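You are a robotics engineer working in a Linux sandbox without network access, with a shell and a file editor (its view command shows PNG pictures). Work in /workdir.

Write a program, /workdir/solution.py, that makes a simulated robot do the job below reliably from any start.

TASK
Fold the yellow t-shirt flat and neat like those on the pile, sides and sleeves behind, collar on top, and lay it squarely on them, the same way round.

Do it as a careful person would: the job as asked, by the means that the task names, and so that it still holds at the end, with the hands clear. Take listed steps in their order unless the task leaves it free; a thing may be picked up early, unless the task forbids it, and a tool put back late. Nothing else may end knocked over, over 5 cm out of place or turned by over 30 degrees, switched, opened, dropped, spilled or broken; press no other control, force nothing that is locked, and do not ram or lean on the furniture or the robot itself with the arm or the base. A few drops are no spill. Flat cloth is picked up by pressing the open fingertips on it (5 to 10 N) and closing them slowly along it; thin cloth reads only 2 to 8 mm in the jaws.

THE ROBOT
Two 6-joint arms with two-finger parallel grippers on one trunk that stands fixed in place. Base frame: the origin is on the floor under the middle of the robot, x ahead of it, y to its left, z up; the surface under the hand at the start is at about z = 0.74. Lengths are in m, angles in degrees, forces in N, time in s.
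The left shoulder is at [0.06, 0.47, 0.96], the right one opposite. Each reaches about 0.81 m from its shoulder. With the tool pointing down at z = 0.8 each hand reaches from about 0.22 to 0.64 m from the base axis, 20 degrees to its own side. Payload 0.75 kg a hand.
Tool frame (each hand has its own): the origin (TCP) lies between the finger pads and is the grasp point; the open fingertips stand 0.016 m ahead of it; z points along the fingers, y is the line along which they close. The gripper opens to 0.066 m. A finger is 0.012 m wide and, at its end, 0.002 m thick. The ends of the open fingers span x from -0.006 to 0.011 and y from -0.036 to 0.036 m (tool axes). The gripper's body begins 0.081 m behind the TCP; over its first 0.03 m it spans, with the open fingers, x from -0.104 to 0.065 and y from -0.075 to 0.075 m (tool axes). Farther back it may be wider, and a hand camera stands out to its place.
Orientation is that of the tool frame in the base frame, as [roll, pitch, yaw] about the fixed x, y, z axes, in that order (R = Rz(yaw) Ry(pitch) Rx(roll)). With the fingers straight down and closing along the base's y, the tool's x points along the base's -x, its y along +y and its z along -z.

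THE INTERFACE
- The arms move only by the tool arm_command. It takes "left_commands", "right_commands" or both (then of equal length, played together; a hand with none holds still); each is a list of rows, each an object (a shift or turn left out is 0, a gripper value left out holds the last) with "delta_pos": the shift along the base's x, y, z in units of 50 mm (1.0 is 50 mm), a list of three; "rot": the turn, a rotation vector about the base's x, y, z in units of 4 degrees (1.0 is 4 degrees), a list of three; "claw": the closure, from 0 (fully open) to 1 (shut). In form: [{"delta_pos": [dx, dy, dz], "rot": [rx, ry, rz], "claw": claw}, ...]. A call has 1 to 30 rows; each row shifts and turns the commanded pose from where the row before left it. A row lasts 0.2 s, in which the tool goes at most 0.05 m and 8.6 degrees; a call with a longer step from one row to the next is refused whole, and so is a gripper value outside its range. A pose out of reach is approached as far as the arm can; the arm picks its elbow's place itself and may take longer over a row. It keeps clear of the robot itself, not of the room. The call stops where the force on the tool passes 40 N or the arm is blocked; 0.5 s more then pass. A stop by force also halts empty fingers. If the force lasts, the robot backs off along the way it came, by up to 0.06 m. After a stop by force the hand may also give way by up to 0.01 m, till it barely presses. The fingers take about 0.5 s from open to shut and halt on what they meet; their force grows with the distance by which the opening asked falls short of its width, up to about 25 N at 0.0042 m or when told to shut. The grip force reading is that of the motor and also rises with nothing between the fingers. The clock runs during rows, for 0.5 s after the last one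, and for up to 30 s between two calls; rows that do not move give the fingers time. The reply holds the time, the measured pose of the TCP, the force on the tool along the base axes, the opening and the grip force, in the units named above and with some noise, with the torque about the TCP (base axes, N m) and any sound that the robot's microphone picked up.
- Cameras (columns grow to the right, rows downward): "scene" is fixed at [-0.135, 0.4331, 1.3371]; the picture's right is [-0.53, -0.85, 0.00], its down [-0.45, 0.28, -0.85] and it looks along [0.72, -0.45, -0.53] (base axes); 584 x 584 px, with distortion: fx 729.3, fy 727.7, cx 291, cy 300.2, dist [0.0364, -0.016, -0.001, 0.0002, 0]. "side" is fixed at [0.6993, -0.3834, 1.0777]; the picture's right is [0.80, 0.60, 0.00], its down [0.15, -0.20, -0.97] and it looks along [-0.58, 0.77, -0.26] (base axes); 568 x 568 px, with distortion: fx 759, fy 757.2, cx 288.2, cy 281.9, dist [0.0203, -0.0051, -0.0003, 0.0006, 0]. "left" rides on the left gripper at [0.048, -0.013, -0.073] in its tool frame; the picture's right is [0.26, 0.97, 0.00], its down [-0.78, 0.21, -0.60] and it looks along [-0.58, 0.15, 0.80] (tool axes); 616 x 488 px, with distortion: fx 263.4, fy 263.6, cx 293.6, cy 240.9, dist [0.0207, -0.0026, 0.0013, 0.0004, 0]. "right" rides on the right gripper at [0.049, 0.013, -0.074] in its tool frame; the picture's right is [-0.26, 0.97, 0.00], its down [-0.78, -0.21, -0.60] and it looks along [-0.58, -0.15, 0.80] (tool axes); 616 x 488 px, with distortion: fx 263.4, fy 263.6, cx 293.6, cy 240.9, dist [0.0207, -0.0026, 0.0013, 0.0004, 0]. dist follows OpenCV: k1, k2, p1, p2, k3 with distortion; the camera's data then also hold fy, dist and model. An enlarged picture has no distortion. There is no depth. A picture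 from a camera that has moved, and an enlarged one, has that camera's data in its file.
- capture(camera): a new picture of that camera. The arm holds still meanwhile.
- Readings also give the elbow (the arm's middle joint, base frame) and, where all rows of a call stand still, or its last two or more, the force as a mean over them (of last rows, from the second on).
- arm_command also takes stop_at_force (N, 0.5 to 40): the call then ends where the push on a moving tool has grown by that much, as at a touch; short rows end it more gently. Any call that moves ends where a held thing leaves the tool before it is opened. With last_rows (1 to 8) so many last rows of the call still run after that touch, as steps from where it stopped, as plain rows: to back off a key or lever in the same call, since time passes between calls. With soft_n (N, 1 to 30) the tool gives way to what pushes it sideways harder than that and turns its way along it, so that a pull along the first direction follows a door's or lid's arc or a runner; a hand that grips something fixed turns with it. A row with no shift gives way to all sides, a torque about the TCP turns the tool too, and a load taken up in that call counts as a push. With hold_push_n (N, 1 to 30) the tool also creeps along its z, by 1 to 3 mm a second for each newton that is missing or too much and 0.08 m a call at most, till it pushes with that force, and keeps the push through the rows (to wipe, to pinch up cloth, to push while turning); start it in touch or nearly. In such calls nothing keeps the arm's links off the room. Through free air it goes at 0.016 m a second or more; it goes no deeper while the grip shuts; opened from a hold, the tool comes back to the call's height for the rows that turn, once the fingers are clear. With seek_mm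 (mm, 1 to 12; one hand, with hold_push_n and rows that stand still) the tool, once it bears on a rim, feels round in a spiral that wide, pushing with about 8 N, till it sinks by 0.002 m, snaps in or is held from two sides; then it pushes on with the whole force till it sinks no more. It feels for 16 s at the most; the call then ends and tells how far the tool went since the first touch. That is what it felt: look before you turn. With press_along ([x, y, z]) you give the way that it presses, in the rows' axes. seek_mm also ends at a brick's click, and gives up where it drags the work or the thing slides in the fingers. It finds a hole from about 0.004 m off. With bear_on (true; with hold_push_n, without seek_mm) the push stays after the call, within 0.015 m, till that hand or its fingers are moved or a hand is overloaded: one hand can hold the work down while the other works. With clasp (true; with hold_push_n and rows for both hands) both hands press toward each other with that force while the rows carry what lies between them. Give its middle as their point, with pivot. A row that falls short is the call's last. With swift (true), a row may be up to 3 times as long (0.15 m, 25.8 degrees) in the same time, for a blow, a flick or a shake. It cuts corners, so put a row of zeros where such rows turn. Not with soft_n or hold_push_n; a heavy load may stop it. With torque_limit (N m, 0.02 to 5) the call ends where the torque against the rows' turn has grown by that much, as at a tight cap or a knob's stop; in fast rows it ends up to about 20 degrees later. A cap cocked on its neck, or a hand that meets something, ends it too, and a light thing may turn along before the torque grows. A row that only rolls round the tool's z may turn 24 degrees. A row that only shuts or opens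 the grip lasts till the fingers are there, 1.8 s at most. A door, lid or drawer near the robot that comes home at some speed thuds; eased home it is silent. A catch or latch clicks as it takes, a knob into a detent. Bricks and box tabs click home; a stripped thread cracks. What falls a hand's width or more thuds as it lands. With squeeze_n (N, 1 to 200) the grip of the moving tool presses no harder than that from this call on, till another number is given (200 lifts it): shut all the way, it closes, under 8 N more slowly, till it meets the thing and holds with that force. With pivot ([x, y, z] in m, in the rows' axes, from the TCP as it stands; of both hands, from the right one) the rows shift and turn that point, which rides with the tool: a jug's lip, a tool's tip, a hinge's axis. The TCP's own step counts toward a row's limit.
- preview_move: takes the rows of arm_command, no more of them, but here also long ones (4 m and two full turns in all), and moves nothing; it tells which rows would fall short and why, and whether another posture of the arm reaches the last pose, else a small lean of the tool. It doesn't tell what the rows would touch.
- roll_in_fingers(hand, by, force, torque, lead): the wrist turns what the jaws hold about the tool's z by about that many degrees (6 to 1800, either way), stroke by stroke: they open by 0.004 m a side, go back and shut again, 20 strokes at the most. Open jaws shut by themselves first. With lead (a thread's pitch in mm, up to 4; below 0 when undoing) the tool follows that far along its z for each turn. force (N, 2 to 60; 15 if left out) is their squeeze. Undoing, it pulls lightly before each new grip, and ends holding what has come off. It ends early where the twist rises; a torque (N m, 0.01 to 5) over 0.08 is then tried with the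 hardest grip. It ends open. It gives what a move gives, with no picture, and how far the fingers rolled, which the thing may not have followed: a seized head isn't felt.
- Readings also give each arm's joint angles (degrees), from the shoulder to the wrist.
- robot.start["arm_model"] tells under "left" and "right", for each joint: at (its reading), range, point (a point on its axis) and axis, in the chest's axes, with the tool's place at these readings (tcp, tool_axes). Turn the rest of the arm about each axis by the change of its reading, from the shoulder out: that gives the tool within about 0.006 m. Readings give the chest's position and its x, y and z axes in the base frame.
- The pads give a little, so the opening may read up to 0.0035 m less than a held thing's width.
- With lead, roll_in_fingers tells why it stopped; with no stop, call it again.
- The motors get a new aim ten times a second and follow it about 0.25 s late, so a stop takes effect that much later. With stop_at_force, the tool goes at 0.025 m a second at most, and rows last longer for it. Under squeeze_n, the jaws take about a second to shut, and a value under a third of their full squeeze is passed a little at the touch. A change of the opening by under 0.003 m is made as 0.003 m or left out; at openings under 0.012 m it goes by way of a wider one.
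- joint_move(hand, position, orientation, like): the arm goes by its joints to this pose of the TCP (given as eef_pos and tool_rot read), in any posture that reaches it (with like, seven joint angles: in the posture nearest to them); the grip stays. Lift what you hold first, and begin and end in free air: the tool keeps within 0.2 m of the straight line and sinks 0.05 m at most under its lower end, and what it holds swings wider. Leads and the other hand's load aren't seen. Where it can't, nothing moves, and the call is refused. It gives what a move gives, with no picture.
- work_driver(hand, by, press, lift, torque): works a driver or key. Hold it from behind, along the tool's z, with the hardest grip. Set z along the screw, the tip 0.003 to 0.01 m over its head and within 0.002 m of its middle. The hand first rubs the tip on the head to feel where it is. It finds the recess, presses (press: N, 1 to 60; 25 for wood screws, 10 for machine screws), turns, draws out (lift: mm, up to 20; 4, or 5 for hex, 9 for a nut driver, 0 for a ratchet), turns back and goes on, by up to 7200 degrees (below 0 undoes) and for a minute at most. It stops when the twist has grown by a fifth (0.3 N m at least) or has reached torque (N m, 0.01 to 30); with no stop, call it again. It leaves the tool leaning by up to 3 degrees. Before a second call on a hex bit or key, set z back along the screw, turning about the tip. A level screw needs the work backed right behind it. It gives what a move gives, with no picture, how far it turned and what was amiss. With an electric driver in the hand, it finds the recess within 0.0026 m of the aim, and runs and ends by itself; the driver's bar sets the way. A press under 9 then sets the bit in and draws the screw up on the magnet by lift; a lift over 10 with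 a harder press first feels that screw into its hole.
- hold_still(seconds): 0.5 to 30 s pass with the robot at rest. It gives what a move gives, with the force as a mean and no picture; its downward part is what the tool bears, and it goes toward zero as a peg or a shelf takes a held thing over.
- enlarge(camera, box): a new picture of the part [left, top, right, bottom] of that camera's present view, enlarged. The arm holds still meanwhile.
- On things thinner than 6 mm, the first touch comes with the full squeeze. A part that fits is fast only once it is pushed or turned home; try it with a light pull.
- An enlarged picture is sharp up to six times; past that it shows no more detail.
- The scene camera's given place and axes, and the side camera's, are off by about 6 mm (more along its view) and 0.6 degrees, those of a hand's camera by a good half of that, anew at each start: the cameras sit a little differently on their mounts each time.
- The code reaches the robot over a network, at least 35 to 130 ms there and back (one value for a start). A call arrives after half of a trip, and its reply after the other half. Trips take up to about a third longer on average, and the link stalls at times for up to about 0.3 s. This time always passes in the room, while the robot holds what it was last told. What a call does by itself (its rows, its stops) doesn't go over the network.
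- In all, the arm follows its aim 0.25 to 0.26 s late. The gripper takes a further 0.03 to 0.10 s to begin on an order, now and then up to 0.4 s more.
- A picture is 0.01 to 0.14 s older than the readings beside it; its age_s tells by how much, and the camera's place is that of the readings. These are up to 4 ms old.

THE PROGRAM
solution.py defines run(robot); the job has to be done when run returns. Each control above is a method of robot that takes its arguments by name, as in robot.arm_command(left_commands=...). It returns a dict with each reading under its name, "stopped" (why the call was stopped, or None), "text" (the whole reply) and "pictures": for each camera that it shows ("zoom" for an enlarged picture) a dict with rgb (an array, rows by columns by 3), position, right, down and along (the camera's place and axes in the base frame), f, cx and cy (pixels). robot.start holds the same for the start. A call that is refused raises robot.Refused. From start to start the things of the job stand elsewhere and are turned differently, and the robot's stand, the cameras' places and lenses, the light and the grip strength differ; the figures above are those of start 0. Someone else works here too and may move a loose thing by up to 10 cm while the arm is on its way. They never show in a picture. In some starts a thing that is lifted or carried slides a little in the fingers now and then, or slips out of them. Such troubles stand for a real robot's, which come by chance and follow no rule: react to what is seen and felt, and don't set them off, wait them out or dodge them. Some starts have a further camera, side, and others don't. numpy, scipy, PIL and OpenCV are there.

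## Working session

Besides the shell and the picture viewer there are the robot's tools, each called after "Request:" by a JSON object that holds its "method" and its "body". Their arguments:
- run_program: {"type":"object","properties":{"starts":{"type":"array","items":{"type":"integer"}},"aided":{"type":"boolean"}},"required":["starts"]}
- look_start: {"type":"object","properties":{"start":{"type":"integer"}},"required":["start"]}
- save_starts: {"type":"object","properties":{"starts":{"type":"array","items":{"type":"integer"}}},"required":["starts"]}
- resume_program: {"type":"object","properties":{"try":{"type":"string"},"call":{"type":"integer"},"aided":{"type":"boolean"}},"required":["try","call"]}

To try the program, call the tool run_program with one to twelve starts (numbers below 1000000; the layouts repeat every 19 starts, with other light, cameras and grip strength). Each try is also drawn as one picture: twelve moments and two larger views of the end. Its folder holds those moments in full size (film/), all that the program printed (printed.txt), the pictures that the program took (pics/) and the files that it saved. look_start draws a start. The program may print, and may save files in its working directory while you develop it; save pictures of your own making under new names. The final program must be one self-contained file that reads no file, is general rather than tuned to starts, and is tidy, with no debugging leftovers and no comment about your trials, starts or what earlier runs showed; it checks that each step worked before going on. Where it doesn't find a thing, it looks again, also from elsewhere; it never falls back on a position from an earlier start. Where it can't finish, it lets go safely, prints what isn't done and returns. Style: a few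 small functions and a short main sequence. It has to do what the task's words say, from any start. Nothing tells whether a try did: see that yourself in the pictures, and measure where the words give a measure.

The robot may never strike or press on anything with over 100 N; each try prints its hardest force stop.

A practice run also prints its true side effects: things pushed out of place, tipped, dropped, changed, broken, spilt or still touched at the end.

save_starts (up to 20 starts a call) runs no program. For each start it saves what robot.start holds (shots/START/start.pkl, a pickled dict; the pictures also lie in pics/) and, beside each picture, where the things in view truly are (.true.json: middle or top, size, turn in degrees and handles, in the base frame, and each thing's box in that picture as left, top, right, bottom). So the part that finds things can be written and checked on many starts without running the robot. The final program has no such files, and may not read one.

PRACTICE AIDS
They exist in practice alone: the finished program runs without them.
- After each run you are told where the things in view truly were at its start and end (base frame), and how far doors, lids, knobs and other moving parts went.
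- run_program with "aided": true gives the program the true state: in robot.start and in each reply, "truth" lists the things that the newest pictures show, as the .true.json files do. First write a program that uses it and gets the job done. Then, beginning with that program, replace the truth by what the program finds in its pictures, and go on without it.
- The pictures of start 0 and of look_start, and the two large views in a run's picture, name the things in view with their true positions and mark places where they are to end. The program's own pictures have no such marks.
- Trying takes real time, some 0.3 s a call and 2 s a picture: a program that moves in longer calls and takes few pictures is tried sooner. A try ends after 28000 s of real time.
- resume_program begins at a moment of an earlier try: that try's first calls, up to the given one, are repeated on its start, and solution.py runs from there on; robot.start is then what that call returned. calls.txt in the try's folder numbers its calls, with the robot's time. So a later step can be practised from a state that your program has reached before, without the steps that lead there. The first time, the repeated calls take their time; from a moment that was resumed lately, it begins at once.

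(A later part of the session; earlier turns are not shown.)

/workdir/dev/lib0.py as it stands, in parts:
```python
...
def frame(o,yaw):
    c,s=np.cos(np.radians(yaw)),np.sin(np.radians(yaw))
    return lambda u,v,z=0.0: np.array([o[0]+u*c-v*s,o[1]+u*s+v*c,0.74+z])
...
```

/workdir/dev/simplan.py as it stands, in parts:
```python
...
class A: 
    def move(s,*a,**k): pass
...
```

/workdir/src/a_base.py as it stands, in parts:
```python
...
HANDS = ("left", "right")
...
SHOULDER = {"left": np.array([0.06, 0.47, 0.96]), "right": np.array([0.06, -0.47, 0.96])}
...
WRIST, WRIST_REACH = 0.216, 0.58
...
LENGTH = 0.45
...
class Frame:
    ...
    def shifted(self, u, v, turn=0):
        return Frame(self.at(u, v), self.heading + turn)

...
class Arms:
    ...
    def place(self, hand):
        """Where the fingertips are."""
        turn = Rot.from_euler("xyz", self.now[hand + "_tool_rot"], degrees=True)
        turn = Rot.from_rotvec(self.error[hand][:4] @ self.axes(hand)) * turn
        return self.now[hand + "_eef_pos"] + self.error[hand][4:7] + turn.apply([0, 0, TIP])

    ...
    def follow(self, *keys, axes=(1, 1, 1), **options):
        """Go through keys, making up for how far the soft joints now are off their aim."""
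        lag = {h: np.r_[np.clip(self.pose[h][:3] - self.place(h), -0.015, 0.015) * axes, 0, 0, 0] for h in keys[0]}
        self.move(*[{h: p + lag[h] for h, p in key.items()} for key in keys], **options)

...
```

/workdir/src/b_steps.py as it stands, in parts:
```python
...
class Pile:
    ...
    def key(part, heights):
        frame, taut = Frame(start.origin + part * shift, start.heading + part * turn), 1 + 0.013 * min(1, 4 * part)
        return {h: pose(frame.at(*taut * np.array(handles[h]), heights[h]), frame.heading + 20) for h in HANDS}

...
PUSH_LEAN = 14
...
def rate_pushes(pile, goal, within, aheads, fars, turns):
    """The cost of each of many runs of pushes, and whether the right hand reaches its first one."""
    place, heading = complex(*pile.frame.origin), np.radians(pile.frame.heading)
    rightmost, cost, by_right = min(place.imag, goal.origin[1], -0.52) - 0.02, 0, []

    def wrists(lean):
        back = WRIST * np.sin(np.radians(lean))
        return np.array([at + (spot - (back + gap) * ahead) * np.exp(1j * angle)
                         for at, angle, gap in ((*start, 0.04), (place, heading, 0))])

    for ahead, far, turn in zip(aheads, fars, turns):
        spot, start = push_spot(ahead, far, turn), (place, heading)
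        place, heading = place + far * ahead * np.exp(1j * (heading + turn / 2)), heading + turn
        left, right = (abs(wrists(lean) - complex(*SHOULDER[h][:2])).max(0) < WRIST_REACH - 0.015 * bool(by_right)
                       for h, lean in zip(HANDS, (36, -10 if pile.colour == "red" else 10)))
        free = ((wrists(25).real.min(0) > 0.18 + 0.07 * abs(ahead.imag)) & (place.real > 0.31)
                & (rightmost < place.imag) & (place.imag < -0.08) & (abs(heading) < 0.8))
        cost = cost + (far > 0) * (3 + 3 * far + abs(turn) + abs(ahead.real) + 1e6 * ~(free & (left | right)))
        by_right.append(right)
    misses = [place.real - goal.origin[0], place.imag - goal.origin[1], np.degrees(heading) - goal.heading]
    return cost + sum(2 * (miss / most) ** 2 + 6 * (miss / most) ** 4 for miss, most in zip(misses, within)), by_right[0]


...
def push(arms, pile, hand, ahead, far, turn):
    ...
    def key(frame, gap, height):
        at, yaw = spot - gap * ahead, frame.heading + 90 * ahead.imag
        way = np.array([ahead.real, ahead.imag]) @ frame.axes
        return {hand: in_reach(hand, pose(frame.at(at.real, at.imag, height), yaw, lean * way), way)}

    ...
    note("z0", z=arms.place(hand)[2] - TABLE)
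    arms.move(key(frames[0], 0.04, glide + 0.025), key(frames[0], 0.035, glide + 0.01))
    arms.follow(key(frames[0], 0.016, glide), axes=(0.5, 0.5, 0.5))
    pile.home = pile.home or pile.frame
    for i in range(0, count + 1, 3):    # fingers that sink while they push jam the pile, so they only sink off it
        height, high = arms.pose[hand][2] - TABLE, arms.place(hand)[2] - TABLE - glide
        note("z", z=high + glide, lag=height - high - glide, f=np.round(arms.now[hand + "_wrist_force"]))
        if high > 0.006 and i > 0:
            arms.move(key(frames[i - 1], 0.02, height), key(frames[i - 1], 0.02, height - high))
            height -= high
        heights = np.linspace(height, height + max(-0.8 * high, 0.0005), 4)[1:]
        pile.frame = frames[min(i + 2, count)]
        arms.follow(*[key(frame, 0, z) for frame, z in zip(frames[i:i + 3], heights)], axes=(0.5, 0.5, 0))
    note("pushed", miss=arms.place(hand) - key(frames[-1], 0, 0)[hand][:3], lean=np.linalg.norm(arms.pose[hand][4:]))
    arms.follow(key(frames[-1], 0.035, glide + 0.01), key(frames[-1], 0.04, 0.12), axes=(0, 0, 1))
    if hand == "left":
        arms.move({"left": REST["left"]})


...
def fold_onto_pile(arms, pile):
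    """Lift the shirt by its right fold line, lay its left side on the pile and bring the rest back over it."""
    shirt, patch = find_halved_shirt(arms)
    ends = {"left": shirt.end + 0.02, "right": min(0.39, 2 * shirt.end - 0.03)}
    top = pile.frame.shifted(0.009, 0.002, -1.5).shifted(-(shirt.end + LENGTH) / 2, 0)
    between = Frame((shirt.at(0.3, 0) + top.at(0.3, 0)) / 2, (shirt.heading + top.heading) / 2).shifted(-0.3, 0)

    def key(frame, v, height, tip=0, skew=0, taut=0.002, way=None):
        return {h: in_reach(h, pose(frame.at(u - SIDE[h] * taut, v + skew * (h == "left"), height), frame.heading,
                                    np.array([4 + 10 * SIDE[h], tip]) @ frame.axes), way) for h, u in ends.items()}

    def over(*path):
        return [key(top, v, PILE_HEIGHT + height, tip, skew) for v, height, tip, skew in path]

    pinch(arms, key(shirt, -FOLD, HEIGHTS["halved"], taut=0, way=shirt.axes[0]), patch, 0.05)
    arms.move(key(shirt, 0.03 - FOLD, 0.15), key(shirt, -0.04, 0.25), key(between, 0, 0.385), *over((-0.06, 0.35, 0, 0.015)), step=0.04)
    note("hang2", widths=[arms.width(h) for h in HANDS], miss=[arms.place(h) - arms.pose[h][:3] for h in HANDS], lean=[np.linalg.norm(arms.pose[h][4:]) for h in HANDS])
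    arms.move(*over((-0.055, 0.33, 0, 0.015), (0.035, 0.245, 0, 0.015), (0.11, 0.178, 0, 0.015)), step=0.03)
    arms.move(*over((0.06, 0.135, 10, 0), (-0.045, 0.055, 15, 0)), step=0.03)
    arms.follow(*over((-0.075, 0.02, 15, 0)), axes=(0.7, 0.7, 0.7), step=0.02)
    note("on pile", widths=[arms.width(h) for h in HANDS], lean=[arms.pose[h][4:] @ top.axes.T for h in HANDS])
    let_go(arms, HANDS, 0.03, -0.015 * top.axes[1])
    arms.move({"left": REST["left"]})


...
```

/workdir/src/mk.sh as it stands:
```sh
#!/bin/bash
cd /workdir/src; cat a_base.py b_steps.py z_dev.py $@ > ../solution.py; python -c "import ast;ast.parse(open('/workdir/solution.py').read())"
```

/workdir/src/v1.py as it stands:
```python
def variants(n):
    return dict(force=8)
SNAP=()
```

View /workdir/pics/m.png

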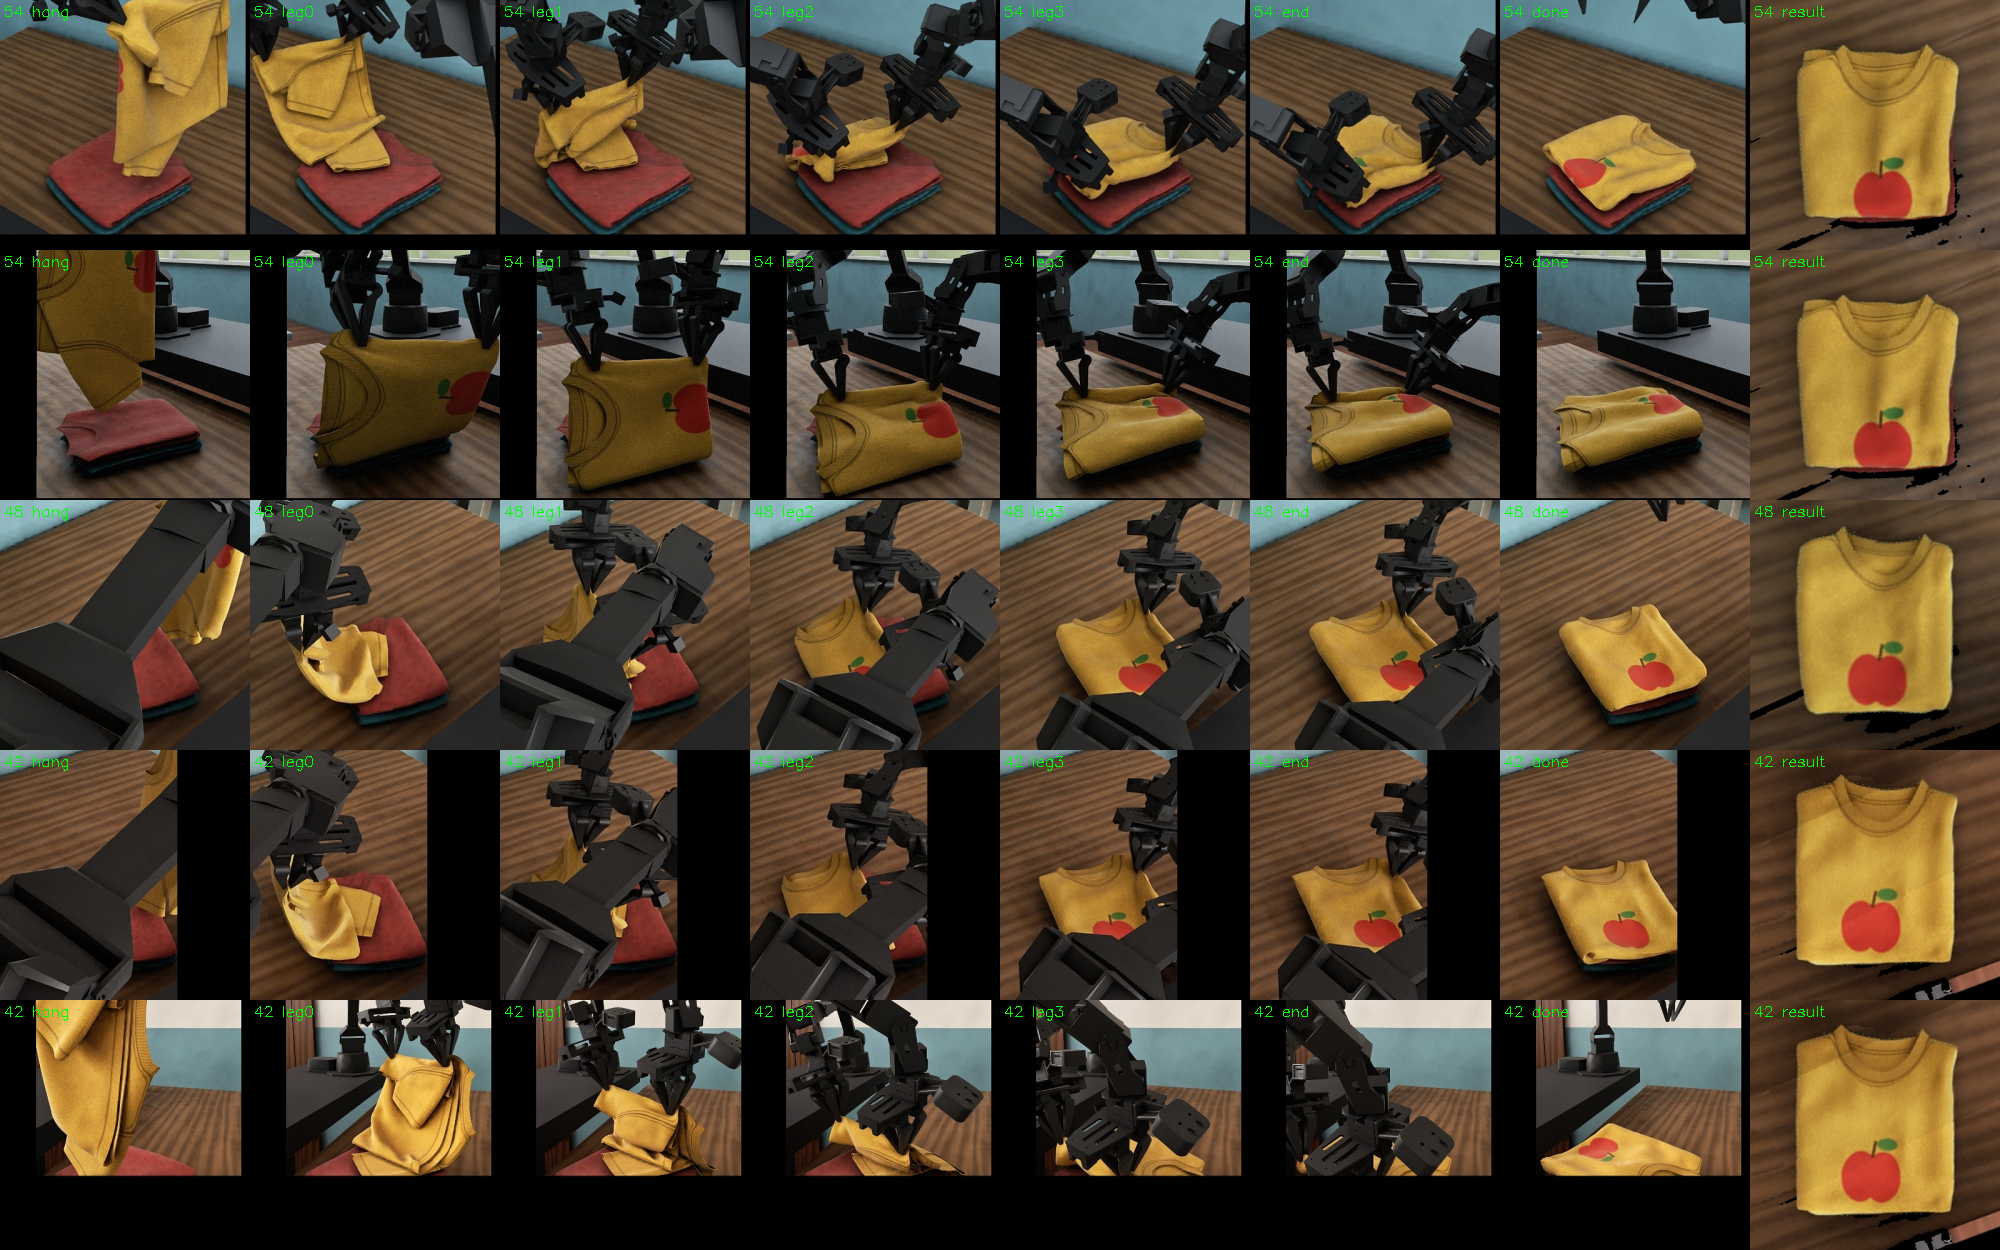

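```bash
cd /workdir; grep -l "again" runs/032_*/log.txt; for f in $(grep -l "again" runs/032_*/log.txt); do echo == $f; grep -B14 -A3 "again" $f | grep -vE "TRUE|FULL|PILE" | cut -c1-230; done; python dev/pushes.py 032 | cut -c1-200
```

```text
runs/032_start42/log.txt
runs/032_start44/log.txt
runs/032_start54/log.txt
== runs/032_start42/log.txt
#73 t84 pushed: miss=[-0.0034,0.0002,0.0015] lean=14.0
#80 t90 pile: shirt=(0.437 -0.390 32.4) length=0.2188 width=0.1798
#80 t90 plan: cost=5.14 arcs=[[0.0,1.0,0.2707,-53.9553]]
#80 t90 push: hand=-1.0 ahead=[0.0,1.0] far=0.2707 aside=0.0 turn=-53.9553 goal=(0.411 -0.121 -21.5)
#85 t98 z0: z=0.003
#87 t100 z: z=0.0036 lag=0.0113 f=[6.0,-5.0,3.0]
#88 t101 z: z=0.0059 lag=0.0134 f=[5.0,-1.0,-1.0]
#89 t103 z: z=0.0089 lag=0.0129 f=[4.0,0.0,-3.0]
#90 t104 z: z=0.0112 lag=0.0111 f=[3.0,-1.0,-2.0]
#91 t105 z: z=0.012 lag=0.0108 f=[4.0,-0.0,-4.0]
#92 t106 z: z=0.0125 lag=0.0108 f=[2.0,1.0,-2.0]
#93 t108 z: z=0.0184 lag=0.0054 f=[-2.0,-2.0,2.0]
   NOTE stopped in row 2 (right hand): the force on the tool passed its limit at 40 N #95 [[0.344, -0.233, 0.766]]
#95 t110 again: stopped in row 2 (right hand): the force on the tool passed its limit at 40 N (the readings are from after the stop); the commanded pose is now the measured one:
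#103 t119 pile: shirt=(0.414 -0.144 -19.5) length=0.2209 width=0.1818
#103 t119 plan: cost=6.3391 arcs=[[-1.0,0.0,0.0401,-2.1293]]
--
#197 t241 z: z=0.0125 lag=0.0092 f=[2.0,4.0,-3.0]
#198 t242 z: z=0.0162 lag=0.0061 f=[1.0,5.0,0.0]
#199 t243 z: z=0.019 lag=0.0038 f=[0.0,6.0,5.0]
#201 t245 pushed: miss=[-0.0026,0.0044,0.009] lean=14.0
#208 t253 result: shirt=(0.404 -0.392 24.6) length=0.2338 width=0.1944
#208 t253 plan: cost=4.461 arcs=[[1.0,0.0,0.11,1.2948]]
#208 t253 push: hand=-1.0 ahead=[1.0,0.0] far=0.11 aside=0.0 turn=1.2948 goal=(0.506 -0.339 25.2)
#217 t264 z0: z=0.0052
   NOTE right hand out of reach, approached as far as the arm can: row 1 (row 1: the arm can't take that pose from this posture; short by 0.028 m and 0.0 degrees) #218 [[0.26, -0.453, 0.763]]
#219 t266 z: z=0.011 lag=0.0003 f=[-2.0,-0.0,1.0]
#220 t268 z: z=0.0123 lag=-0.0006 f=[-15.0,-6.0,19.0]
   NOTE stopped in row 3 (right hand): the force on the tool passed its limit at 40 N #221 [[0.328, -0.422, 0.771]]
#221 t269 again: stopped in row 3 (right hand): the force on the tool passed its limit at 40 N (the readings are from after the stop); the commanded pose is now the measured one:
#228 t275 result: shirt=(0.428 -0.382 24.5) length=0.233 width=0.1957
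== runs/032_start44/log.txt
#164 t187 offset: at=[0.003,0.0032] turn=-3.3334 corners=[[0.0044,-0.0046],[-0.0072,0.0153],[-0.0011,0.0089],[0.0105,0.0017]]
#170 t192 result: shirt=(0.404 -0.118 -26.0) length=0.2325 width=0.2005
#170 t192 plan: cost=12.4803 arcs=[[-0.0,-1.0,0.142,40.6789],[-0.0,-1.0,0.0664,10.8338],[-0.0,-1.0,0.1685,-40.4767]]
#171 t194 push: hand=1.0 ahead=[-0.0,-1.0] far=0.142 aside=0.0 turn=40.6789 goal=(0.394 -0.261 18.1)
#177 t203 z0: z=0.0053
#179 t204 z: z=0.0126 lag=0.0037 f=[-6.0,5.0,1.0]
#180 t206 z: z=0.0114 lag=0.0055 f=[6.0,0.0,4.0]
#181 t207 z: z=0.015 lag=0.0024 f=[-3.0,9.0,6.0]
#182 t208 z: z=0.0192 lag=-0.0013 f=[-2.0,7.0,6.0]
   NOTE stopped in row 2 (left hand): the force on the tool passed its limit at 40 N #184 [[0.325, -0.122, 0.761]]
#184 t210 again: stopped in row 2 (left hand): the force on the tool passed its limit at 40 N (the readings are from after the stop); the commanded pose is now the measured one:
#191 t218 result: shirt=(0.403 -0.216 5.7) length=0.231 width=0.1977
== runs/032_start54/log.txt
#120 t130 pinch: widths=[0.007,0.0075] miss=[[0.004,-0.0027,0.0035],[0.0023,0.0071,-0.0015]]
#121 t135 hang2: widths=[0.0066,0.0067] miss=[[-0.0021,0.002,-0.0141],[0.0028,0.0053,-0.0234]] lean=[50.2483,11.5296]
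#124 t141 on pile: widths=[0.0066,0.0069] lean=[[34.7442,-10.6647],[-6.0,15.0]]
#133 t152 result: shirt=(0.417 -0.118 -24.7) length=0.2201 width=0.1899
#133 t152 offset: at=[0.0143,0.0085] turn=-7.5258 corners=[[-0.0073,-0.0233],[-0.0321,0.0225],[-0.0035,0.0056],[0.0214,-0.0063]]
#140 t163 result: shirt=(0.415 -0.117 -25.0) length=0.2219 width=0.1915
#140 t163 offset: at=[0.0119,0.0091] turn=-7.7987 corners=[[-0.0035,-0.0238],[-0.0295,0.0245],[-0.0056,0.0063],[0.0203,-0.0056]]
#140 t163 again: the yellow t-shirt doesn't lie squarely on the pile:
Not done: flatten, as the yellow t-shirt doesn't lie squarely on the pile.
#147 t171 result: shirt=(0.415 -0.117 -25.1) length=0.2219 width=0.192
== 39 (1)
   R(0,1) 0.15/+37 T5: 3 8 10 9 9 l14 | err [(-11, -7, 7), (-10, -13, 4)]
   R(0,1) 0.21/-60 T5: 0 4 7 8 11 13 7 l14 | err [(4, 2, 1), (1, -3, 2)]
   --
   L(0,-1) 0.13/+37 T3: 5 -0 9 16 -2 l32 | err [(16, 1, 4), (13, 9, 0)]
   R(0,-1) 0.23/-16 T4: 0 2 6 7 7 9 8 l14 | err [(10, -3, 2), (11, 5, -2)]
== 41 (3)
   R(0,1) 0.19/+40 T2: 7 5 6 5 6 6 l14 | err [(1, 3, 2), (2, -4, 1)]
   R(0,1) 0.17/-45 T1: 5 1 4 6 11 11 l14 | err [(4, -3, 1), (1, -8, 1)]
   --
   L(0,-1) 0.14/+39 T11: 1 1 1 1 0 l38 | err [(4, 11, -3), (6, 6, -3)]
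   R(0,-1) 0.23/-34 T1: -0 3 6 7 8 9 13 l14 | err [(2, 3, -4), (2, 1, -3)]
== 42 (4)
   R(-1,0) 0.07/ +2 T0: 2 6 1 l14 | err [(-7, -17, 2), (-4, -13, 0)]
   R(0,1) 0.27/-54 T3: 1 3 6 8 9 10 15 !!row 2  40 N #95 [[0.344, -0.233, 0.766]] | err [(9, -23, 2), (11, -29, 2)]
   R(-1,0) 0.04/ -2 T1: 6 2 3 l14 | err [(-5, 4, -1), (-5, -1, -1)]
   --
   L(0,-1) 0.11/+31 T6: 6 6 5 4 l25 | err [(6, 7, -2), (13, 10, -2)]
   R(0,-1) 0.17/+18 T4: 0 6 8 12 15 5 l14 | err [(9, 11, -2), (12, 12, -3)]
   R(1,0) 0.11/ +1 T5: !!right hand out of reach, approached as far as the arm can: row 1 (row 1: the arm can't tak 6 7 !!row 3  40 N #221 [[0.328, -0.422, 0.771]] | err [(-71, -33, -1), (-73, -33, -2
   R(1,0) 0.08/ +2 T1: 5 5 4 4 l14 | err [(2, -4, -2), (0, -4, -3)]
== 44 (6)
   R(-1,0) 0.14/ +1 T-2: 1 3 9 14 8 l14 | err [(-13, -4, 2), (-7, -3, 0)]
   R(0,1) 0.04/ +1 T1: 6 3 3 l14 | err [(0, 4, 3), (7, -8, 2)]
   R(0,1) 0.29/-16 T0: 5 3 5 7 10 9 9 9 l14 | err [(7, -4, 2), (11, -7, 1)]
   --
   L(0,-1) 0.14/+41 T5: 7 6 10 14 !!row 2  40 N #184 [[0.325, -0.122, 0.761]] | err [(12, 42, -9), (22, 47, -11)]
   R(0,-1) 0.10/+18 T0: 0 5 7 8 l14 | err [(7, 5, 0), (13, 5, -3)]
   R(0,-1) 0.18/-42 T-0: 4 4 7 8 8 7 l14 | err [(4, -3, -1), (11, -3, -2)]
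== 46 (8)
   R(0,1) 0.17/-50 T4: 3 4 7 8 9 10 l14 | err [(5, -3, 3), (1, -10, 3)]
   R(0,1) 0.09/ -3 T1: 4 4 5 5 l14 | err [(-2, 0, 2), (-6, -7, 2)]
   --
   L(0,-1) 0.09/ +2 T4: 7 6 5 6 l38 | err [(-1, 13, -4), (-4, 9, -5)]
   R(0,-1) 0.18/+45 T2: 0 6 9 14 8 10 l14 | err [(4, 7, 1), (1, 4, -1)]
== 47 (9)
   R(0,1) 0.25/ +4 T4: 2 4 3 7 7 10 12 l14 | err [(1, -1, 4), (3, -2, 4)]
   R(0,1) 0.11/-33 T3: 7 2 2 10 l14 | err [(4, -1, 1), (3, -8, 1)]
   --
   L(0,-1) 0.09/+25 T-1: 5 6 3 5 l21 | err [(6, 6, -2), (9, 10, -2)]
   R(0,-1) 0.28/ +4 T5: -0 5 11 14 4 5 8 8 l14 | err [(16, 5, -2), (19, 12, -2)]
== 48 (10)
   R(0,1) 0.29/-28 T-1: 7 2 6 7 8 9 8 10 l14 | err [(-1, -2, 2), (-5, -3, 2)]
   --
   L(0,-1) 0.07/ +5 T4: 3 5 7 l23 | err [(2, 2, -3), (-1, 0, -4)]
   R(0,-1) 0.23/+24 T-1: 0 2 9 15 7 10 11 l14 | err [(-4, -9, -4), (-2, -7, -4)]
== 50 (12)
   R(0,1) 0.35/-41 T1: 0 4 7 10 11 13 10 9 10 10 l14 | err [(15, -6, 0), (12, -12, 1)]
   --
   L(0,-1) 0.08/ +5 T9: 6 4 3 3 l36 | err [(7, 5, -4), (4, -3, -4)]
   R(0,-1) 0.28/+38 T3: 0 5 8 13 7 9 12 4 l14 | err [(8, 8, -4), (7, 6, -3)]
== 52 (14)
   R(-1,0) 0.11/ +9 T1: 1 5 7 9 l14 | err [(-12, 1, 2), (-8, 0, 0)]
   R(0,1) 0.06/ +1 T3: 7 5 4 l14 | err [(1, -2, 4), (7, -15, 2)]
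   R(0,1) 0.18/-24 T3: 4 4 5 7 7 6 l14 | err [(8, -2, 2), (10, -4, 2)]
   R(0,1) 0.05/ +9 T1: 2 5 6 l14 | err [(5, 1, 2), (10, -7, 1)]
   --
   L(0,-1) 0.14/+40 T4: 6 4 3 5 5 l38 | err [(8, 16, -2), (17, 14, -2)]
   R(0,-1) 0.20/-38 T2: 0 3 6 6 6 8 l14 | err [(3, 4, -2), (11, 0, -1)]
== 54 (16)
   R(0,1) 0.28/ -4 T0: 1 3 7 8 10 11 10 11 l14 | err [(0, 4, 3), (1, 7, 3)]
   R(0,1) 0.11/-29 T0: 4 2 3 8 l14 | err [(4, -1, 1), (2, -6, 1)]
   --
   #140 t163 again: the yellow t-shirt doesn't lie squarely on the pile:
   L(0,-1) 0.10/+26 T7: 7 6 6 7 l27 | err [(8, 14, -2), (10, 16, -2)]
   R(0,-1) 0.29/ +6 T-0: 0 3 6 10 12 7 9 9 l14 | err [(-2, -5, -4), (0, 4, -4)]
== 56 (18)
   R(0,-1) 0.17/+45 T2: 7 4 5 5 5 6 l14 | err [(13, 13, 2), (13, 13, 0)]
   R(0,1) 0.18/+17 T2: 0 5 5 5 5 5 l14 | err [(-13, -3, 4), (-12, -9, 2)]
   R(0,1) 0.23/-66 T6: 1 6 6 9 10 14 8 l14 | err [(8, 1, 1), (6, -2, 1)]
   --
   L(0,-1) 0.09/+19 T10: 4 4 3 0 l28 | err [(5, 4, -3), (5, -2, -3)]
   R(0,-1) 0.17/ +1 T6: -0 1 7 10 16 4 l14 | err [(2, 8, -3), (4, 6, -2)]
   R(0,1) 0.08/-14 T6: 7 2 5 4 l14 | err [(3, 1, 0), (3, -4, 2)]
   R(1,0) 0.16/ -4 T5: 3 5 6 7 7 l14 | err [(-2, 7, 1), (-4, 5, 1)]
== 57 (0)
   R(-1,0) 0.13/ -0 T-0: -1 2 6 8 12 l14 | err [(-12, -6, 2), (-5, -5, -1)]
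   R(0,1) 0.25/-20 T2: 4 3 5 6 10 8 9 l14 | err [(2, 1, 3), (7, -6, 2)]
   --
   L(0,-1) 0.12/+29 T4: 6 7 2 4 l31 | err [(4, 12, -2), (15, 15, -4)]
   R(0,-1) 0.15/ -2 T2: 0 2 6 8 10 l14 | err [(6, 4, -2), (16, 10, -2)]
   R(1,0) 0.08/ -9 T1: 5 4 6 6 l14 | err [(-1, 7, 3), (3, 8, 2)]
```

```bash
cd /workdir; cp src/b_steps.py src/b_o3.py; python - <<'E'
p='/workdir/src/b_steps.py'; s=open(p).read()
def rep(a,b):
    global s
    assert s.count(a)==1,a
    s=s.replace(a,b)
rep("""            arms.move(key(frames[i - 1], 0.02, height), key(frames[i - 1], 0.02, height - high))
            height -= high
""","""            arms.move(key(frames[i - 1], 0.022, height))
            height -= high
            arms.move(key(frames[i - 1], 0.022, height))
""")
rep("""        left, right = (abs(wrists(lean) - complex(*SHOULDER[h][:2])).max(0) < WRIST_REACH - 0.015 * bool(by_right)
                       for h, lean in zip(HANDS, (36, -10 if pile.colour == "red" else 10)))
        free = ((wrists(25).real.min(0) > 0.18 + 0.07 * abs(ahead.imag)) & (place.real > 0.31)
""","""        left, right = (abs(wrists(lean) - complex(*SHOULDER[h][:2])).max(0) < WRIST_REACH - 0.015 * bool(by_right)
                       for h, lean in zip(HANDS, (36, -10 if pile.colour == "red" else 10)))
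        right &= abs(wrists(PUSH_LEAN) - complex(*SHOULDER["right"][:2])).min(0) > 0.16
        free = ((wrists(25).real.min(0) > 0.18 + 0.07 * abs(ahead.imag)) & (place.real > 0.31)
""")
rep("pile.frame.shifted(0.009, 0.002, -1.5).shifted(-(shirt.end + LENGTH) / 2, 0)","pile.frame.shifted(0.007 - (shirt.end + LENGTH) / 2, 0)")
rep("*over((-0.06, 0.35, 0, 0.015))","*over((-0.08, 0.35, 0, 0))")
rep("""    arms.move(*over((-0.055, 0.33, 0, 0.015), (0.035, 0.245, 0, 0.015), (0.11, 0.178, 0, 0.015)), step=0.03)
    arms.move(*over((0.06, 0.135, 10, 0), (-0.045, 0.055, 15, 0)), step=0.03)
    arms.follow(*over((-0.075, 0.02, 15, 0)), axes=(0.7, 0.7, 0.7), step=0.02)
""","""    arms.move(*over((-0.075, 0.335, 0, 0), (-0.02, 0.278, 0, 0.005), (0.04, 0.25, 0, 0.012), (0.14, 0.19, 0, 0.032)), step=0.03)
    arms.move(*over((0.06, 0.125, 10, 0), (0.01, 0.075, 15, 0), (-0.055, 0.048, 15, 0)), step=0.03)
    arms.follow(*over((-0.075, 0.02, 15, -0.005)), axes=(0.7, 0.7, 0.7), step=0.02)
""")
open(p,'w').write(s)
E
bash src/mk.sh v1.py; cat dev/simplan.py | head -50; timeout 500 python dev/simplan.py 1 2>&1 | tail -25
```

```text
import runpy,os,sys,numpy as np,time
os.chdir('/tmp/fk'); g=runpy.run_path('/workdir/solution.py'); g=g['run'].__globals__; Frame=g['Frame']; g['note']=lambda *a,**k:0
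H=[(.517,-.366,-2),(.488,-.464,-5),(.335,-.563,6),(.419,-.474,-18),(.516,-.344,27),(.525,-.506,9),(.459,-.489,-18),(.358,-.32,5),(.384,-.378,32),(.435,-.484,6),(.33,-.399,4),(.43,-.306,18),(.433,-.473,24),(.425,-.459,-9),(.423,-.443,-24),(.5,-.512,-7),(.445,-.492,11),(.502,-.394,14),(.563,-.354,-24)]
rng=np.random.default_rng(1)
class A: 
    def move(s,*a,**k): pass
class P:
    colour='red'; home=None
    def measure(s): s.frame=s.true.shifted(*rng.normal(0,[0.003,0.003,0.8]))
def push(arms,p,hand,ahead,far,turn):
    p.home=p.home or p.frame; log.append('%s(%d,%d)%.2f/%.0f'%(hand[0].upper(),ahead.real,ahead.imag,far,np.degrees(turn)))
    if hand=='left': side=0.12*far+rng.normal(0,0.004); far+=rng.normal(-0.01,0.004); turn+=np.radians(rng.normal(-1.2,1))
    else: side=rng.normal(0,0.003); far+=rng.normal(0,0.005); turn+=np.radians(rng.normal(2.7 if ahead==1j else -1.3,1.3))
    d=(far+1j*side)*ahead*np.exp(0.5j*turn); p.true=p.true.shifted(d.real,d.imag,np.degrees(turn))
g['push']=push; g['withdraw']=lambda a:0; N=[]; t0=time.time()
for n in ([int(a) for a in sys.argv[2:]] or range(19)):
  for rep in range(int(sys.argv[1])):
    p=P(); p.true=Frame(H[n][:2],H[n][2]); log=[]
    try:
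        g['fetch_pile'](A(),p); log.append('[%.3f %.3f %.0f]'%(*p.true.origin,p.true.heading)); p.colour='folded'; g['return_pile'](A(),p)
    except g['Failed'] as e: log.append('FAILED '+str(e))
    N.append(len(log)-1)
    if rep==0 or len(log)>7 or 'FAILED' in log[-1]: print(n,*log,'miss %.3f %.0f'%(np.linalg.norm(p.true.origin-H[n][:2]),p.true.heading-H[n][2]))
print(np.bincount(N),np.mean(N),(time.time()-t0)/sum(N))
0 R(0,-1)0.10/-9 R(-1,0)0.16/-2 R(0,1)0.32/-1 [0.415 -0.118 -13] L(0,-1)0.08/18 R(0,-1)0.19/4 R(1,0)0.08/-9 miss 0.014 -2
1 R(0,1)0.15/38 R(0,1)0.20/-53 [0.418 -0.120 -16] L(0,-1)0.13/35 R(0,-1)0.24/-12 miss 0.019 6
2 R(0,1)0.35/-22 R(0,1)0.10/-2 [0.387 -0.127 -17] L(0,-1)0.09/4 R(0,-1)0.35/19 miss 0.009 -5
3 R(0,1)0.15/43 R(0,1)0.21/-40 [0.382 -0.124 -11] L(0,-1)0.13/35 R(0,-1)0.25/-36 miss 0.009 0
4 R(0,1)0.04/13 R(-1,0)0.05/-4 R(0,1)0.22/-52 [0.417 -0.119 -15] R(0,1)0.04/11 L(0,-1)0.09/24 R(0,-1)0.20/3 miss 0.005 -5
5 R(0,1)0.20/23 R(0,1)0.20/-54 [0.404 -0.120 -16] L(0,-1)0.13/37 R(0,-1)0.29/-5 miss 0.007 7
6 R(-1,0)0.14/2 R(0,1)0.35/3 [0.419 -0.119 -14] L(0,-1)0.12/36 R(0,-1)0.25/-35 miss 0.016 2
7 R(0,1)0.20/-23 [0.376 -0.123 -17] L(0,-1)0.06/13 R(0,-1)0.14/7 miss 0.007 -4
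8 R(0,1)0.26/-57 [0.364 -0.131 -23] L(0,-1)0.04/12 R(0,-1)0.21/44 miss 0.008 -6
9 R(0,1)0.24/8 R(0,1)0.13/-35 [0.382 -0.118 -15] L(0,-1)0.10/27 R(0,-1)0.28/-3 miss 0.003 1
10 R(0,1)0.29/-27 [0.371 -0.122 -21] L(0,-1)0.07/7 R(0,-1)0.23/15 miss 0.003 -5
11 R(0,1)0.17/-29 R(-1,0)0.02/-3 [0.390 -0.138 -13] L(0,-1)0.12/35 R(0,-1)0.05/-5 miss 0.008 -3
12 R(0,1)0.35/-38 [0.399 -0.114 -14] L(0,-1)0.08/10 R(0,-1)0.29/25 miss 0.008 -6
13 R(0,1)0.17/34 R(0,1)0.18/-42 [0.384 -0.129 -14] L(0,-1)0.13/37 R(0,-1)0.21/-29 miss 0.001 -1
14 R(-1,0)0.12/9 R(0,1)0.30/2 [0.384 -0.109 -13] L(0,-1)0.14/41 R(0,-1)0.21/-49 miss 0.006 -0
15 R(0,1)0.19/42 R(0,1)0.21/-57 [0.408 -0.118 -16] L(0,-1)0.12/34 R(0,-1)0.18/8 R(0,-1)0.12/-30 miss 0.007 1
16 R(0,1)0.26/-1 R(0,1)0.12/-31 [0.402 -0.119 -18] L(0,-1)0.10/30 R(0,-1)0.28/0 miss 0.006 -1
17 R(0,1)0.08/22 R(0,1)0.20/-58 [0.425 -0.120 -14] L(0,-1)0.12/35 R(0,-1)0.18/-7 miss 0.011 -3
18 R(0,-1)0.17/27 R(0,1)0.19/37 R(0,1)0.22/-58 [0.405 -0.118 -13] L(0,-1)0.12/34 R(0,-1)0.09/-26 R(1,0)0.13/-17 miss 0.002 -2
[ 0  0  0  4 11  1  3] 4.157894736842105 0.1755123711839507
```

Request:
{"method": "run_program", "body": {"starts": [58,59,60,61,62,63,64,67,70,72,74,75], "aided": true}}

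```text
start 58: the program ran to its end; ended at 222 s after 197 calls; force stops 0; side effects: none; picture: runs/042_start58/film.png
truly, at the start (base frame, m): yellow t-shirt middle [0.471, 0.036, 0.742], its own corners (two of the hem, then the upper outer ends) [[0.315, 0.274, 0.742], [0.195, -0.036, 0.742], [0.487, -0.241, 0.743], [0.669, 0.23, 0.743]], the middle of its top edge [0.66, -0.038, 0.742], 100% lying open
truly, at the end (base frame, m): yellow t-shirt middle [0.481, -0.478, 0.792], its own corners (two of the hem, then the upper outer ends) [[0.563, -0.421, 0.783], [0.568, -0.491, 0.783], [0.499, -0.439, 0.788], [0.524, -0.496, 0.783]], the middle of its top edge [0.601, -0.468, 0.782], 32% lying open; folded red t-shirt middle [0.487, -0.473, 0.771], turned -84.0 degrees; folded teal t-shirt middle [0.488, -0.461, 0.75], turned -88.0 degrees

start 59: the program ran to its end; ended at 248 s after 204 calls; force stops 4, the hardest at 40 N; side effects: vt pile was pushed out of place; picture: runs/042_start59/film.png
truly, at the start (base frame, m): yellow t-shirt middle [0.457, -0.081, 0.742], its own corners (two of the hem, then the upper outer ends) [[0.254, 0.119, 0.742], [0.203, -0.21, 0.742], [0.532, -0.348, 0.743], [0.609, 0.151, 0.743]], the middle of its top edge [0.657, -0.112, 0.742], 100% lying open; folded red t-shirt middle [0.334, -0.563, 0.771], turned -84.0 degrees; folded teal t-shirt middle [0.335, -0.556, 0.75], turned -86.0 degrees
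truly, at the end (base frame, m): yellow t-shirt middle [0.373, -0.133, 0.791], its own corners (two of the hem, then the upper outer ends) [[0.479, -0.118, 0.783], [0.447, -0.176, 0.783], [0.4, -0.103, 0.791], [0.413, -0.179, 0.782]], the middle of its top edge [0.485, -0.164, 0.783], 31% lying open; folded red t-shirt middle [0.388, -0.13, 0.771], turned -108.0 degrees; folded teal t-shirt middle [0.387, -0.134, 0.75], turned -108.0 degrees
Not done: return pile, as stopped in row 1 (left hand): the force on the tool passed its limit at 40 N (the readings are from after the stop); the commanded pose is now the measured one.

start 60: the program ran to its end; ended at 226 s after 188 calls; force stops 0; side effects: none; picture: runs/042_start60/film.png
truly, at the start (base frame, m): yellow t-shirt middle [0.473, 0.047, 0.742], its own corners (two of the hem, then the upper outer ends) [[0.234, 0.202, 0.742], [0.25, -0.13, 0.742], [0.6, -0.199, 0.743], [0.575, 0.305, 0.743]], the middle of its top edge [0.676, 0.057, 0.742], 100% lying open; folded red t-shirt middle [0.419, -0.474, 0.771], turned -108.0 degrees; folded teal t-shirt middle [0.417, -0.469, 0.75], turned -110.0 degrees
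truly, at the end (base frame, m): yellow t-shirt middle [0.402, -0.475, 0.792], its own corners (two of the hem, then the upper outer ends) [[0.504, -0.46, 0.783], [0.471, -0.522, 0.783], [0.436, -0.444, 0.788], [0.441, -0.511, 0.782]], the middle of its top edge [0.513, -0.521, 0.783], 31% lying open; folded red t-shirt middle [0.414, -0.479, 0.771], turned -109.0 degrees; folded teal t-shirt middle [0.415, -0.478, 0.75], turned -109.0 degrees

start 61: the program ran to its end; ended at 257 s after 230 calls; force stops 0; side effects: none; picture: runs/042_start61/film.png
truly, at the start (base frame, m): yellow t-shirt middle [0.452, 0.076, 0.742], its own corners (two of the hem, then the upper outer ends) [[0.234, 0.26, 0.742], [0.209, -0.072, 0.742], [0.547, -0.184, 0.743], [0.586, 0.319, 0.743]], the middle of its top edge [0.654, 0.061, 0.742], 100% lying open; folded red t-shirt middle [0.516, -0.344, 0.771], turned -63.0 degrees; folded teal t-shirt middle [0.512, -0.345, 0.75], turned -66.0 degrees
truly, at the end (base frame, m): yellow t-shirt middle [0.507, -0.344, 0.792], its own corners (two of the hem, then the upper outer ends) [[0.576, -0.267, 0.783], [0.595, -0.341, 0.783], [0.507, -0.308, 0.79], [0.565, -0.341, 0.783]], the middle of its top edge [0.614, -0.296, 0.783], 31% lying open; folded red t-shirt middle [0.516, -0.333, 0.771], turned -63.0 degrees; folded teal t-shirt middle [0.52, -0.333, 0.75], turned -64.0 degrees

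start 62: the program ran to its end; ended at 223 s after 197 calls; force stops 0; side effects: none; picture: runs/042_start62/film.png
truly, at the start (base frame, m): yellow t-shirt middle [0.461, -0.064, 0.742], its own corners (two of the hem, then the upper outer ends) [[0.253, 0.131, 0.742], [0.21, -0.199, 0.742], [0.542, -0.329, 0.743], [0.607, 0.171, 0.743]], the middle of its top edge [0.662, -0.09, 0.742], 100% lying open; folded red t-shirt middle [0.525, -0.506, 0.771], turned -81.0 degrees
truly, at the end (base frame, m): yellow t-shirt middle [0.5, -0.51, 0.79], its own corners (two of the hem, then the upper outer ends) [[0.565, -0.447, 0.785], [0.583, -0.515, 0.785], [0.525, -0.471, 0.787], [0.547, -0.523, 0.783]], the middle of its top edge [0.619, -0.479, 0.783], 32% lying open; folded red t-shirt middle [0.528, -0.494, 0.771], turned -79.0 degrees; folded teal t-shirt middle [0.527, -0.483, 0.75], turned -80.0 degrees
Not done: flatten, as the yellow t-shirt doesn't lie squarely on the pile.

start 63: the program ran to its end; ended at 274 s after 234 calls; force stops 0; side effects: none; picture: runs/042_start63/film.png
truly, at the start (base frame, m): yellow t-shirt middle [0.447, -0.054, 0.742], its own corners (two of the hem, then the upper outer ends) [[0.211, 0.105, 0.742], [0.221, -0.228, 0.742], [0.57, -0.303, 0.743], [0.554, 0.202, 0.743]], the middle of its top edge [0.65, -0.048, 0.742], 100% lying open; folded red t-shirt middle [0.458, -0.489, 0.771], turned -108.0 degrees; folded teal t-shirt middle [0.457, -0.484, 0.75], turned -111.0 degrees
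truly, at the end (base frame, m): yellow t-shirt middle [0.435, -0.487, 0.791], its own corners (two of the hem, then the upper outer ends) [[0.537, -0.471, 0.783], [0.512, -0.537, 0.784], [0.474, -0.453, 0.791], [0.468, -0.522, 0.783]], the middle of its top edge [0.543, -0.53, 0.783], 31% lying open; folded red t-shirt middle [0.449, -0.489, 0.771], turned -107.0 degrees; folded teal t-shirt middle [0.456, -0.49, 0.75], turned -107.0 degrees

start 64: the program ran to its end; ended at 206 s after 168 calls; force stops 0; side effects: none; picture: runs/042_start64/film.png
truly, at the start (base frame, m): yellow t-shirt middle [0.467, 0.075, 0.742], its own corners (two of the hem, then the upper outer ends) [[0.277, 0.289, 0.742], [0.205, -0.036, 0.742], [0.524, -0.196, 0.743], [0.634, 0.297, 0.743]], the middle of its top edge [0.665, 0.031, 0.742], 100% lying open; folded red t-shirt middle [0.358, -0.321, 0.771], turned -85.0 degrees; folded teal t-shirt middle [0.358, -0.315, 0.75], turned -88.0 degrees
truly, at the end (base frame, m): yellow t-shirt middle [0.349, -0.321, 0.792], its own corners (two of the hem, then the upper outer ends) [[0.434, -0.275, 0.783], [0.45, -0.342, 0.784], [0.369, -0.281, 0.789], [0.378, -0.34, 0.783]], the middle of its top edge [0.465, -0.323, 0.783], 31% lying open; folded red t-shirt middle [0.366, -0.326, 0.771], turned -86.0 degrees; folded teal t-shirt middle [0.364, -0.319, 0.75], turned -91.0 degrees

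start 67: the program ran to its end; ended at 212 s after 178 calls; force stops 0; side effects: none; picture: runs/042_start67/film.png
truly, at the start (base frame, m): yellow t-shirt middle [0.424, 0.115, 0.742], its own corners (two of the hem, then the upper outer ends) [[0.181, 0.265, 0.742], [0.205, -0.067, 0.742], [0.557, -0.128, 0.743], [0.521, 0.375, 0.743]], the middle of its top edge [0.627, 0.13, 0.742], 100% lying open; folded red t-shirt middle [0.33, -0.399, 0.771], turned -86.0 degrees; folded teal t-shirt middle [0.331, -0.394, 0.75], turned -89.0 degrees
truly, at the end (base frame, m): yellow t-shirt middle [0.325, -0.417, 0.791], its own corners (two of the hem, then the upper outer ends) [[0.431, -0.375, 0.783], [0.41, -0.457, 0.784], [0.331, -0.389, 0.787], [0.367, -0.435, 0.783]], the middle of its top edge [0.439, -0.428, 0.787], 31% lying open; folded red t-shirt middle [0.336, -0.416, 0.771], turned -93.0 degrees; folded teal t-shirt middle [0.334, -0.413, 0.75], turned -93.0 degrees

start 70: the program ran to its end; ended at 216 s after 191 calls; force stops 0; side effects: none; picture: runs/042_start70/film.png
truly, at the start (base frame, m): yellow t-shirt middle [0.442, -0.027, 0.742], its own corners (two of the hem, then the upper outer ends) [[0.217, 0.148, 0.742], [0.204, -0.185, 0.742], [0.547, -0.284, 0.743], [0.567, 0.22, 0.743]], the middle of its top edge [0.645, -0.035, 0.742], 100% lying open
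truly, at the end (base frame, m): yellow t-shirt middle [0.41, -0.461, 0.791], its own corners (two of the hem, then the upper outer ends) [[0.504, -0.437, 0.783], [0.492, -0.498, 0.783], [0.433, -0.426, 0.791], [0.449, -0.487, 0.783]], the middle of its top edge [0.527, -0.49, 0.783], 31% lying open; folded red t-shirt middle [0.424, -0.461, 0.771], turned -99.0 degrees; folded teal t-shirt middle [0.424, -0.465, 0.75], turned -100.0 degrees

start 72: the program ran to its end; ended at 262 s after 214 calls; force stops 0; side effects: none; picture: runs/042_start72/film.png
truly, at the start (base frame, m): yellow t-shirt middle [0.47, -0.056, 0.742], its own corners (two of the hem, then the upper outer ends) [[0.194, 0.017, 0.742], [0.313, -0.294, 0.742], [0.667, -0.251, 0.743], [0.486, 0.221, 0.743]], the middle of its top edge [0.659, 0.017, 0.742], 100% lying open; folded red t-shirt middle [0.5, -0.512, 0.771], turned -97.0 degrees; folded teal t-shirt middle [0.498, -0.514, 0.75], turned -99.0 degrees
truly, at the end (base frame, m): yellow t-shirt middle [0.484, -0.525, 0.792], its own corners (two of the hem, then the upper outer ends) [[0.572, -0.506, 0.783], [0.573, -0.56, 0.783], [0.505, -0.486, 0.792], [0.526, -0.556, 0.783]], the middle of its top edge [0.6, -0.546, 0.783], 30% lying open; folded red t-shirt middle [0.492, -0.527, 0.771], turned -95.0 degrees; folded teal t-shirt middle [0.491, -0.526, 0.75], turned -95.0 degrees

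start 74: the program ran to its end; ended at 220 s after 191 calls; force stops 0; side effects: none; picture: runs/042_start74/film.png
truly, at the start (base frame, m): yellow t-shirt middle [0.469, 0.026, 0.742], its own corners (two of the hem, then the upper outer ends) [[0.316, 0.268, 0.742], [0.192, -0.041, 0.742], [0.48, -0.25, 0.743], [0.67, 0.217, 0.743]], the middle of its top edge [0.657, -0.05, 0.742], 100% lying open; folded red t-shirt middle [0.502, -0.394, 0.771], turned -76.0 degrees; folded teal t-shirt middle [0.501, -0.385, 0.75], turned -79.0 degrees
truly, at the end (base frame, m): yellow t-shirt middle [0.482, -0.398, 0.791], its own corners (two of the hem, then the upper outer ends) [[0.561, -0.311, 0.783], [0.573, -0.389, 0.783], [0.495, -0.356, 0.788], [0.528, -0.411, 0.783]], the middle of its top edge [0.589, -0.355, 0.783], 31% lying open; folded red t-shirt middle [0.49, -0.392, 0.771], turned -71.0 degrees; folded teal t-shirt middle [0.491, -0.39, 0.75], turned -72.0 degrees

start 75: the program ran to its end; ended at 273 s after 229 calls; force stops 0; side effects: none; picture: runs/042_start75/film.png
truly, at the start (base frame, m): yellow t-shirt middle [0.468, 0.099, 0.742], its own corners (two of the hem, then the upper outer ends) [[0.227, 0.251, 0.742], [0.248, -0.081, 0.742], [0.598, -0.145, 0.743], [0.566, 0.358, 0.743]], the middle of its top edge [0.671, 0.112, 0.742], 100% lying open; folded red t-shirt middle [0.563, -0.354, 0.771], turned -114.0 degrees; folded teal t-shirt middle [0.561, -0.345, 0.75], turned -117.0 degrees
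truly, at the end (base frame, m): yellow t-shirt middle [0.557, -0.35, 0.792], its own corners (two of the hem, then the upper outer ends) [[0.663, -0.332, 0.783], [0.628, -0.402, 0.783], [0.582, -0.315, 0.793], [0.597, -0.385, 0.783]], the middle of its top edge [0.667, -0.391, 0.782], 31% lying open; folded red t-shirt middle [0.561, -0.352, 0.771], turned -108.0 degrees; folded teal t-shirt middle [0.562, -0.354, 0.75], turned -107.0 degrees
```

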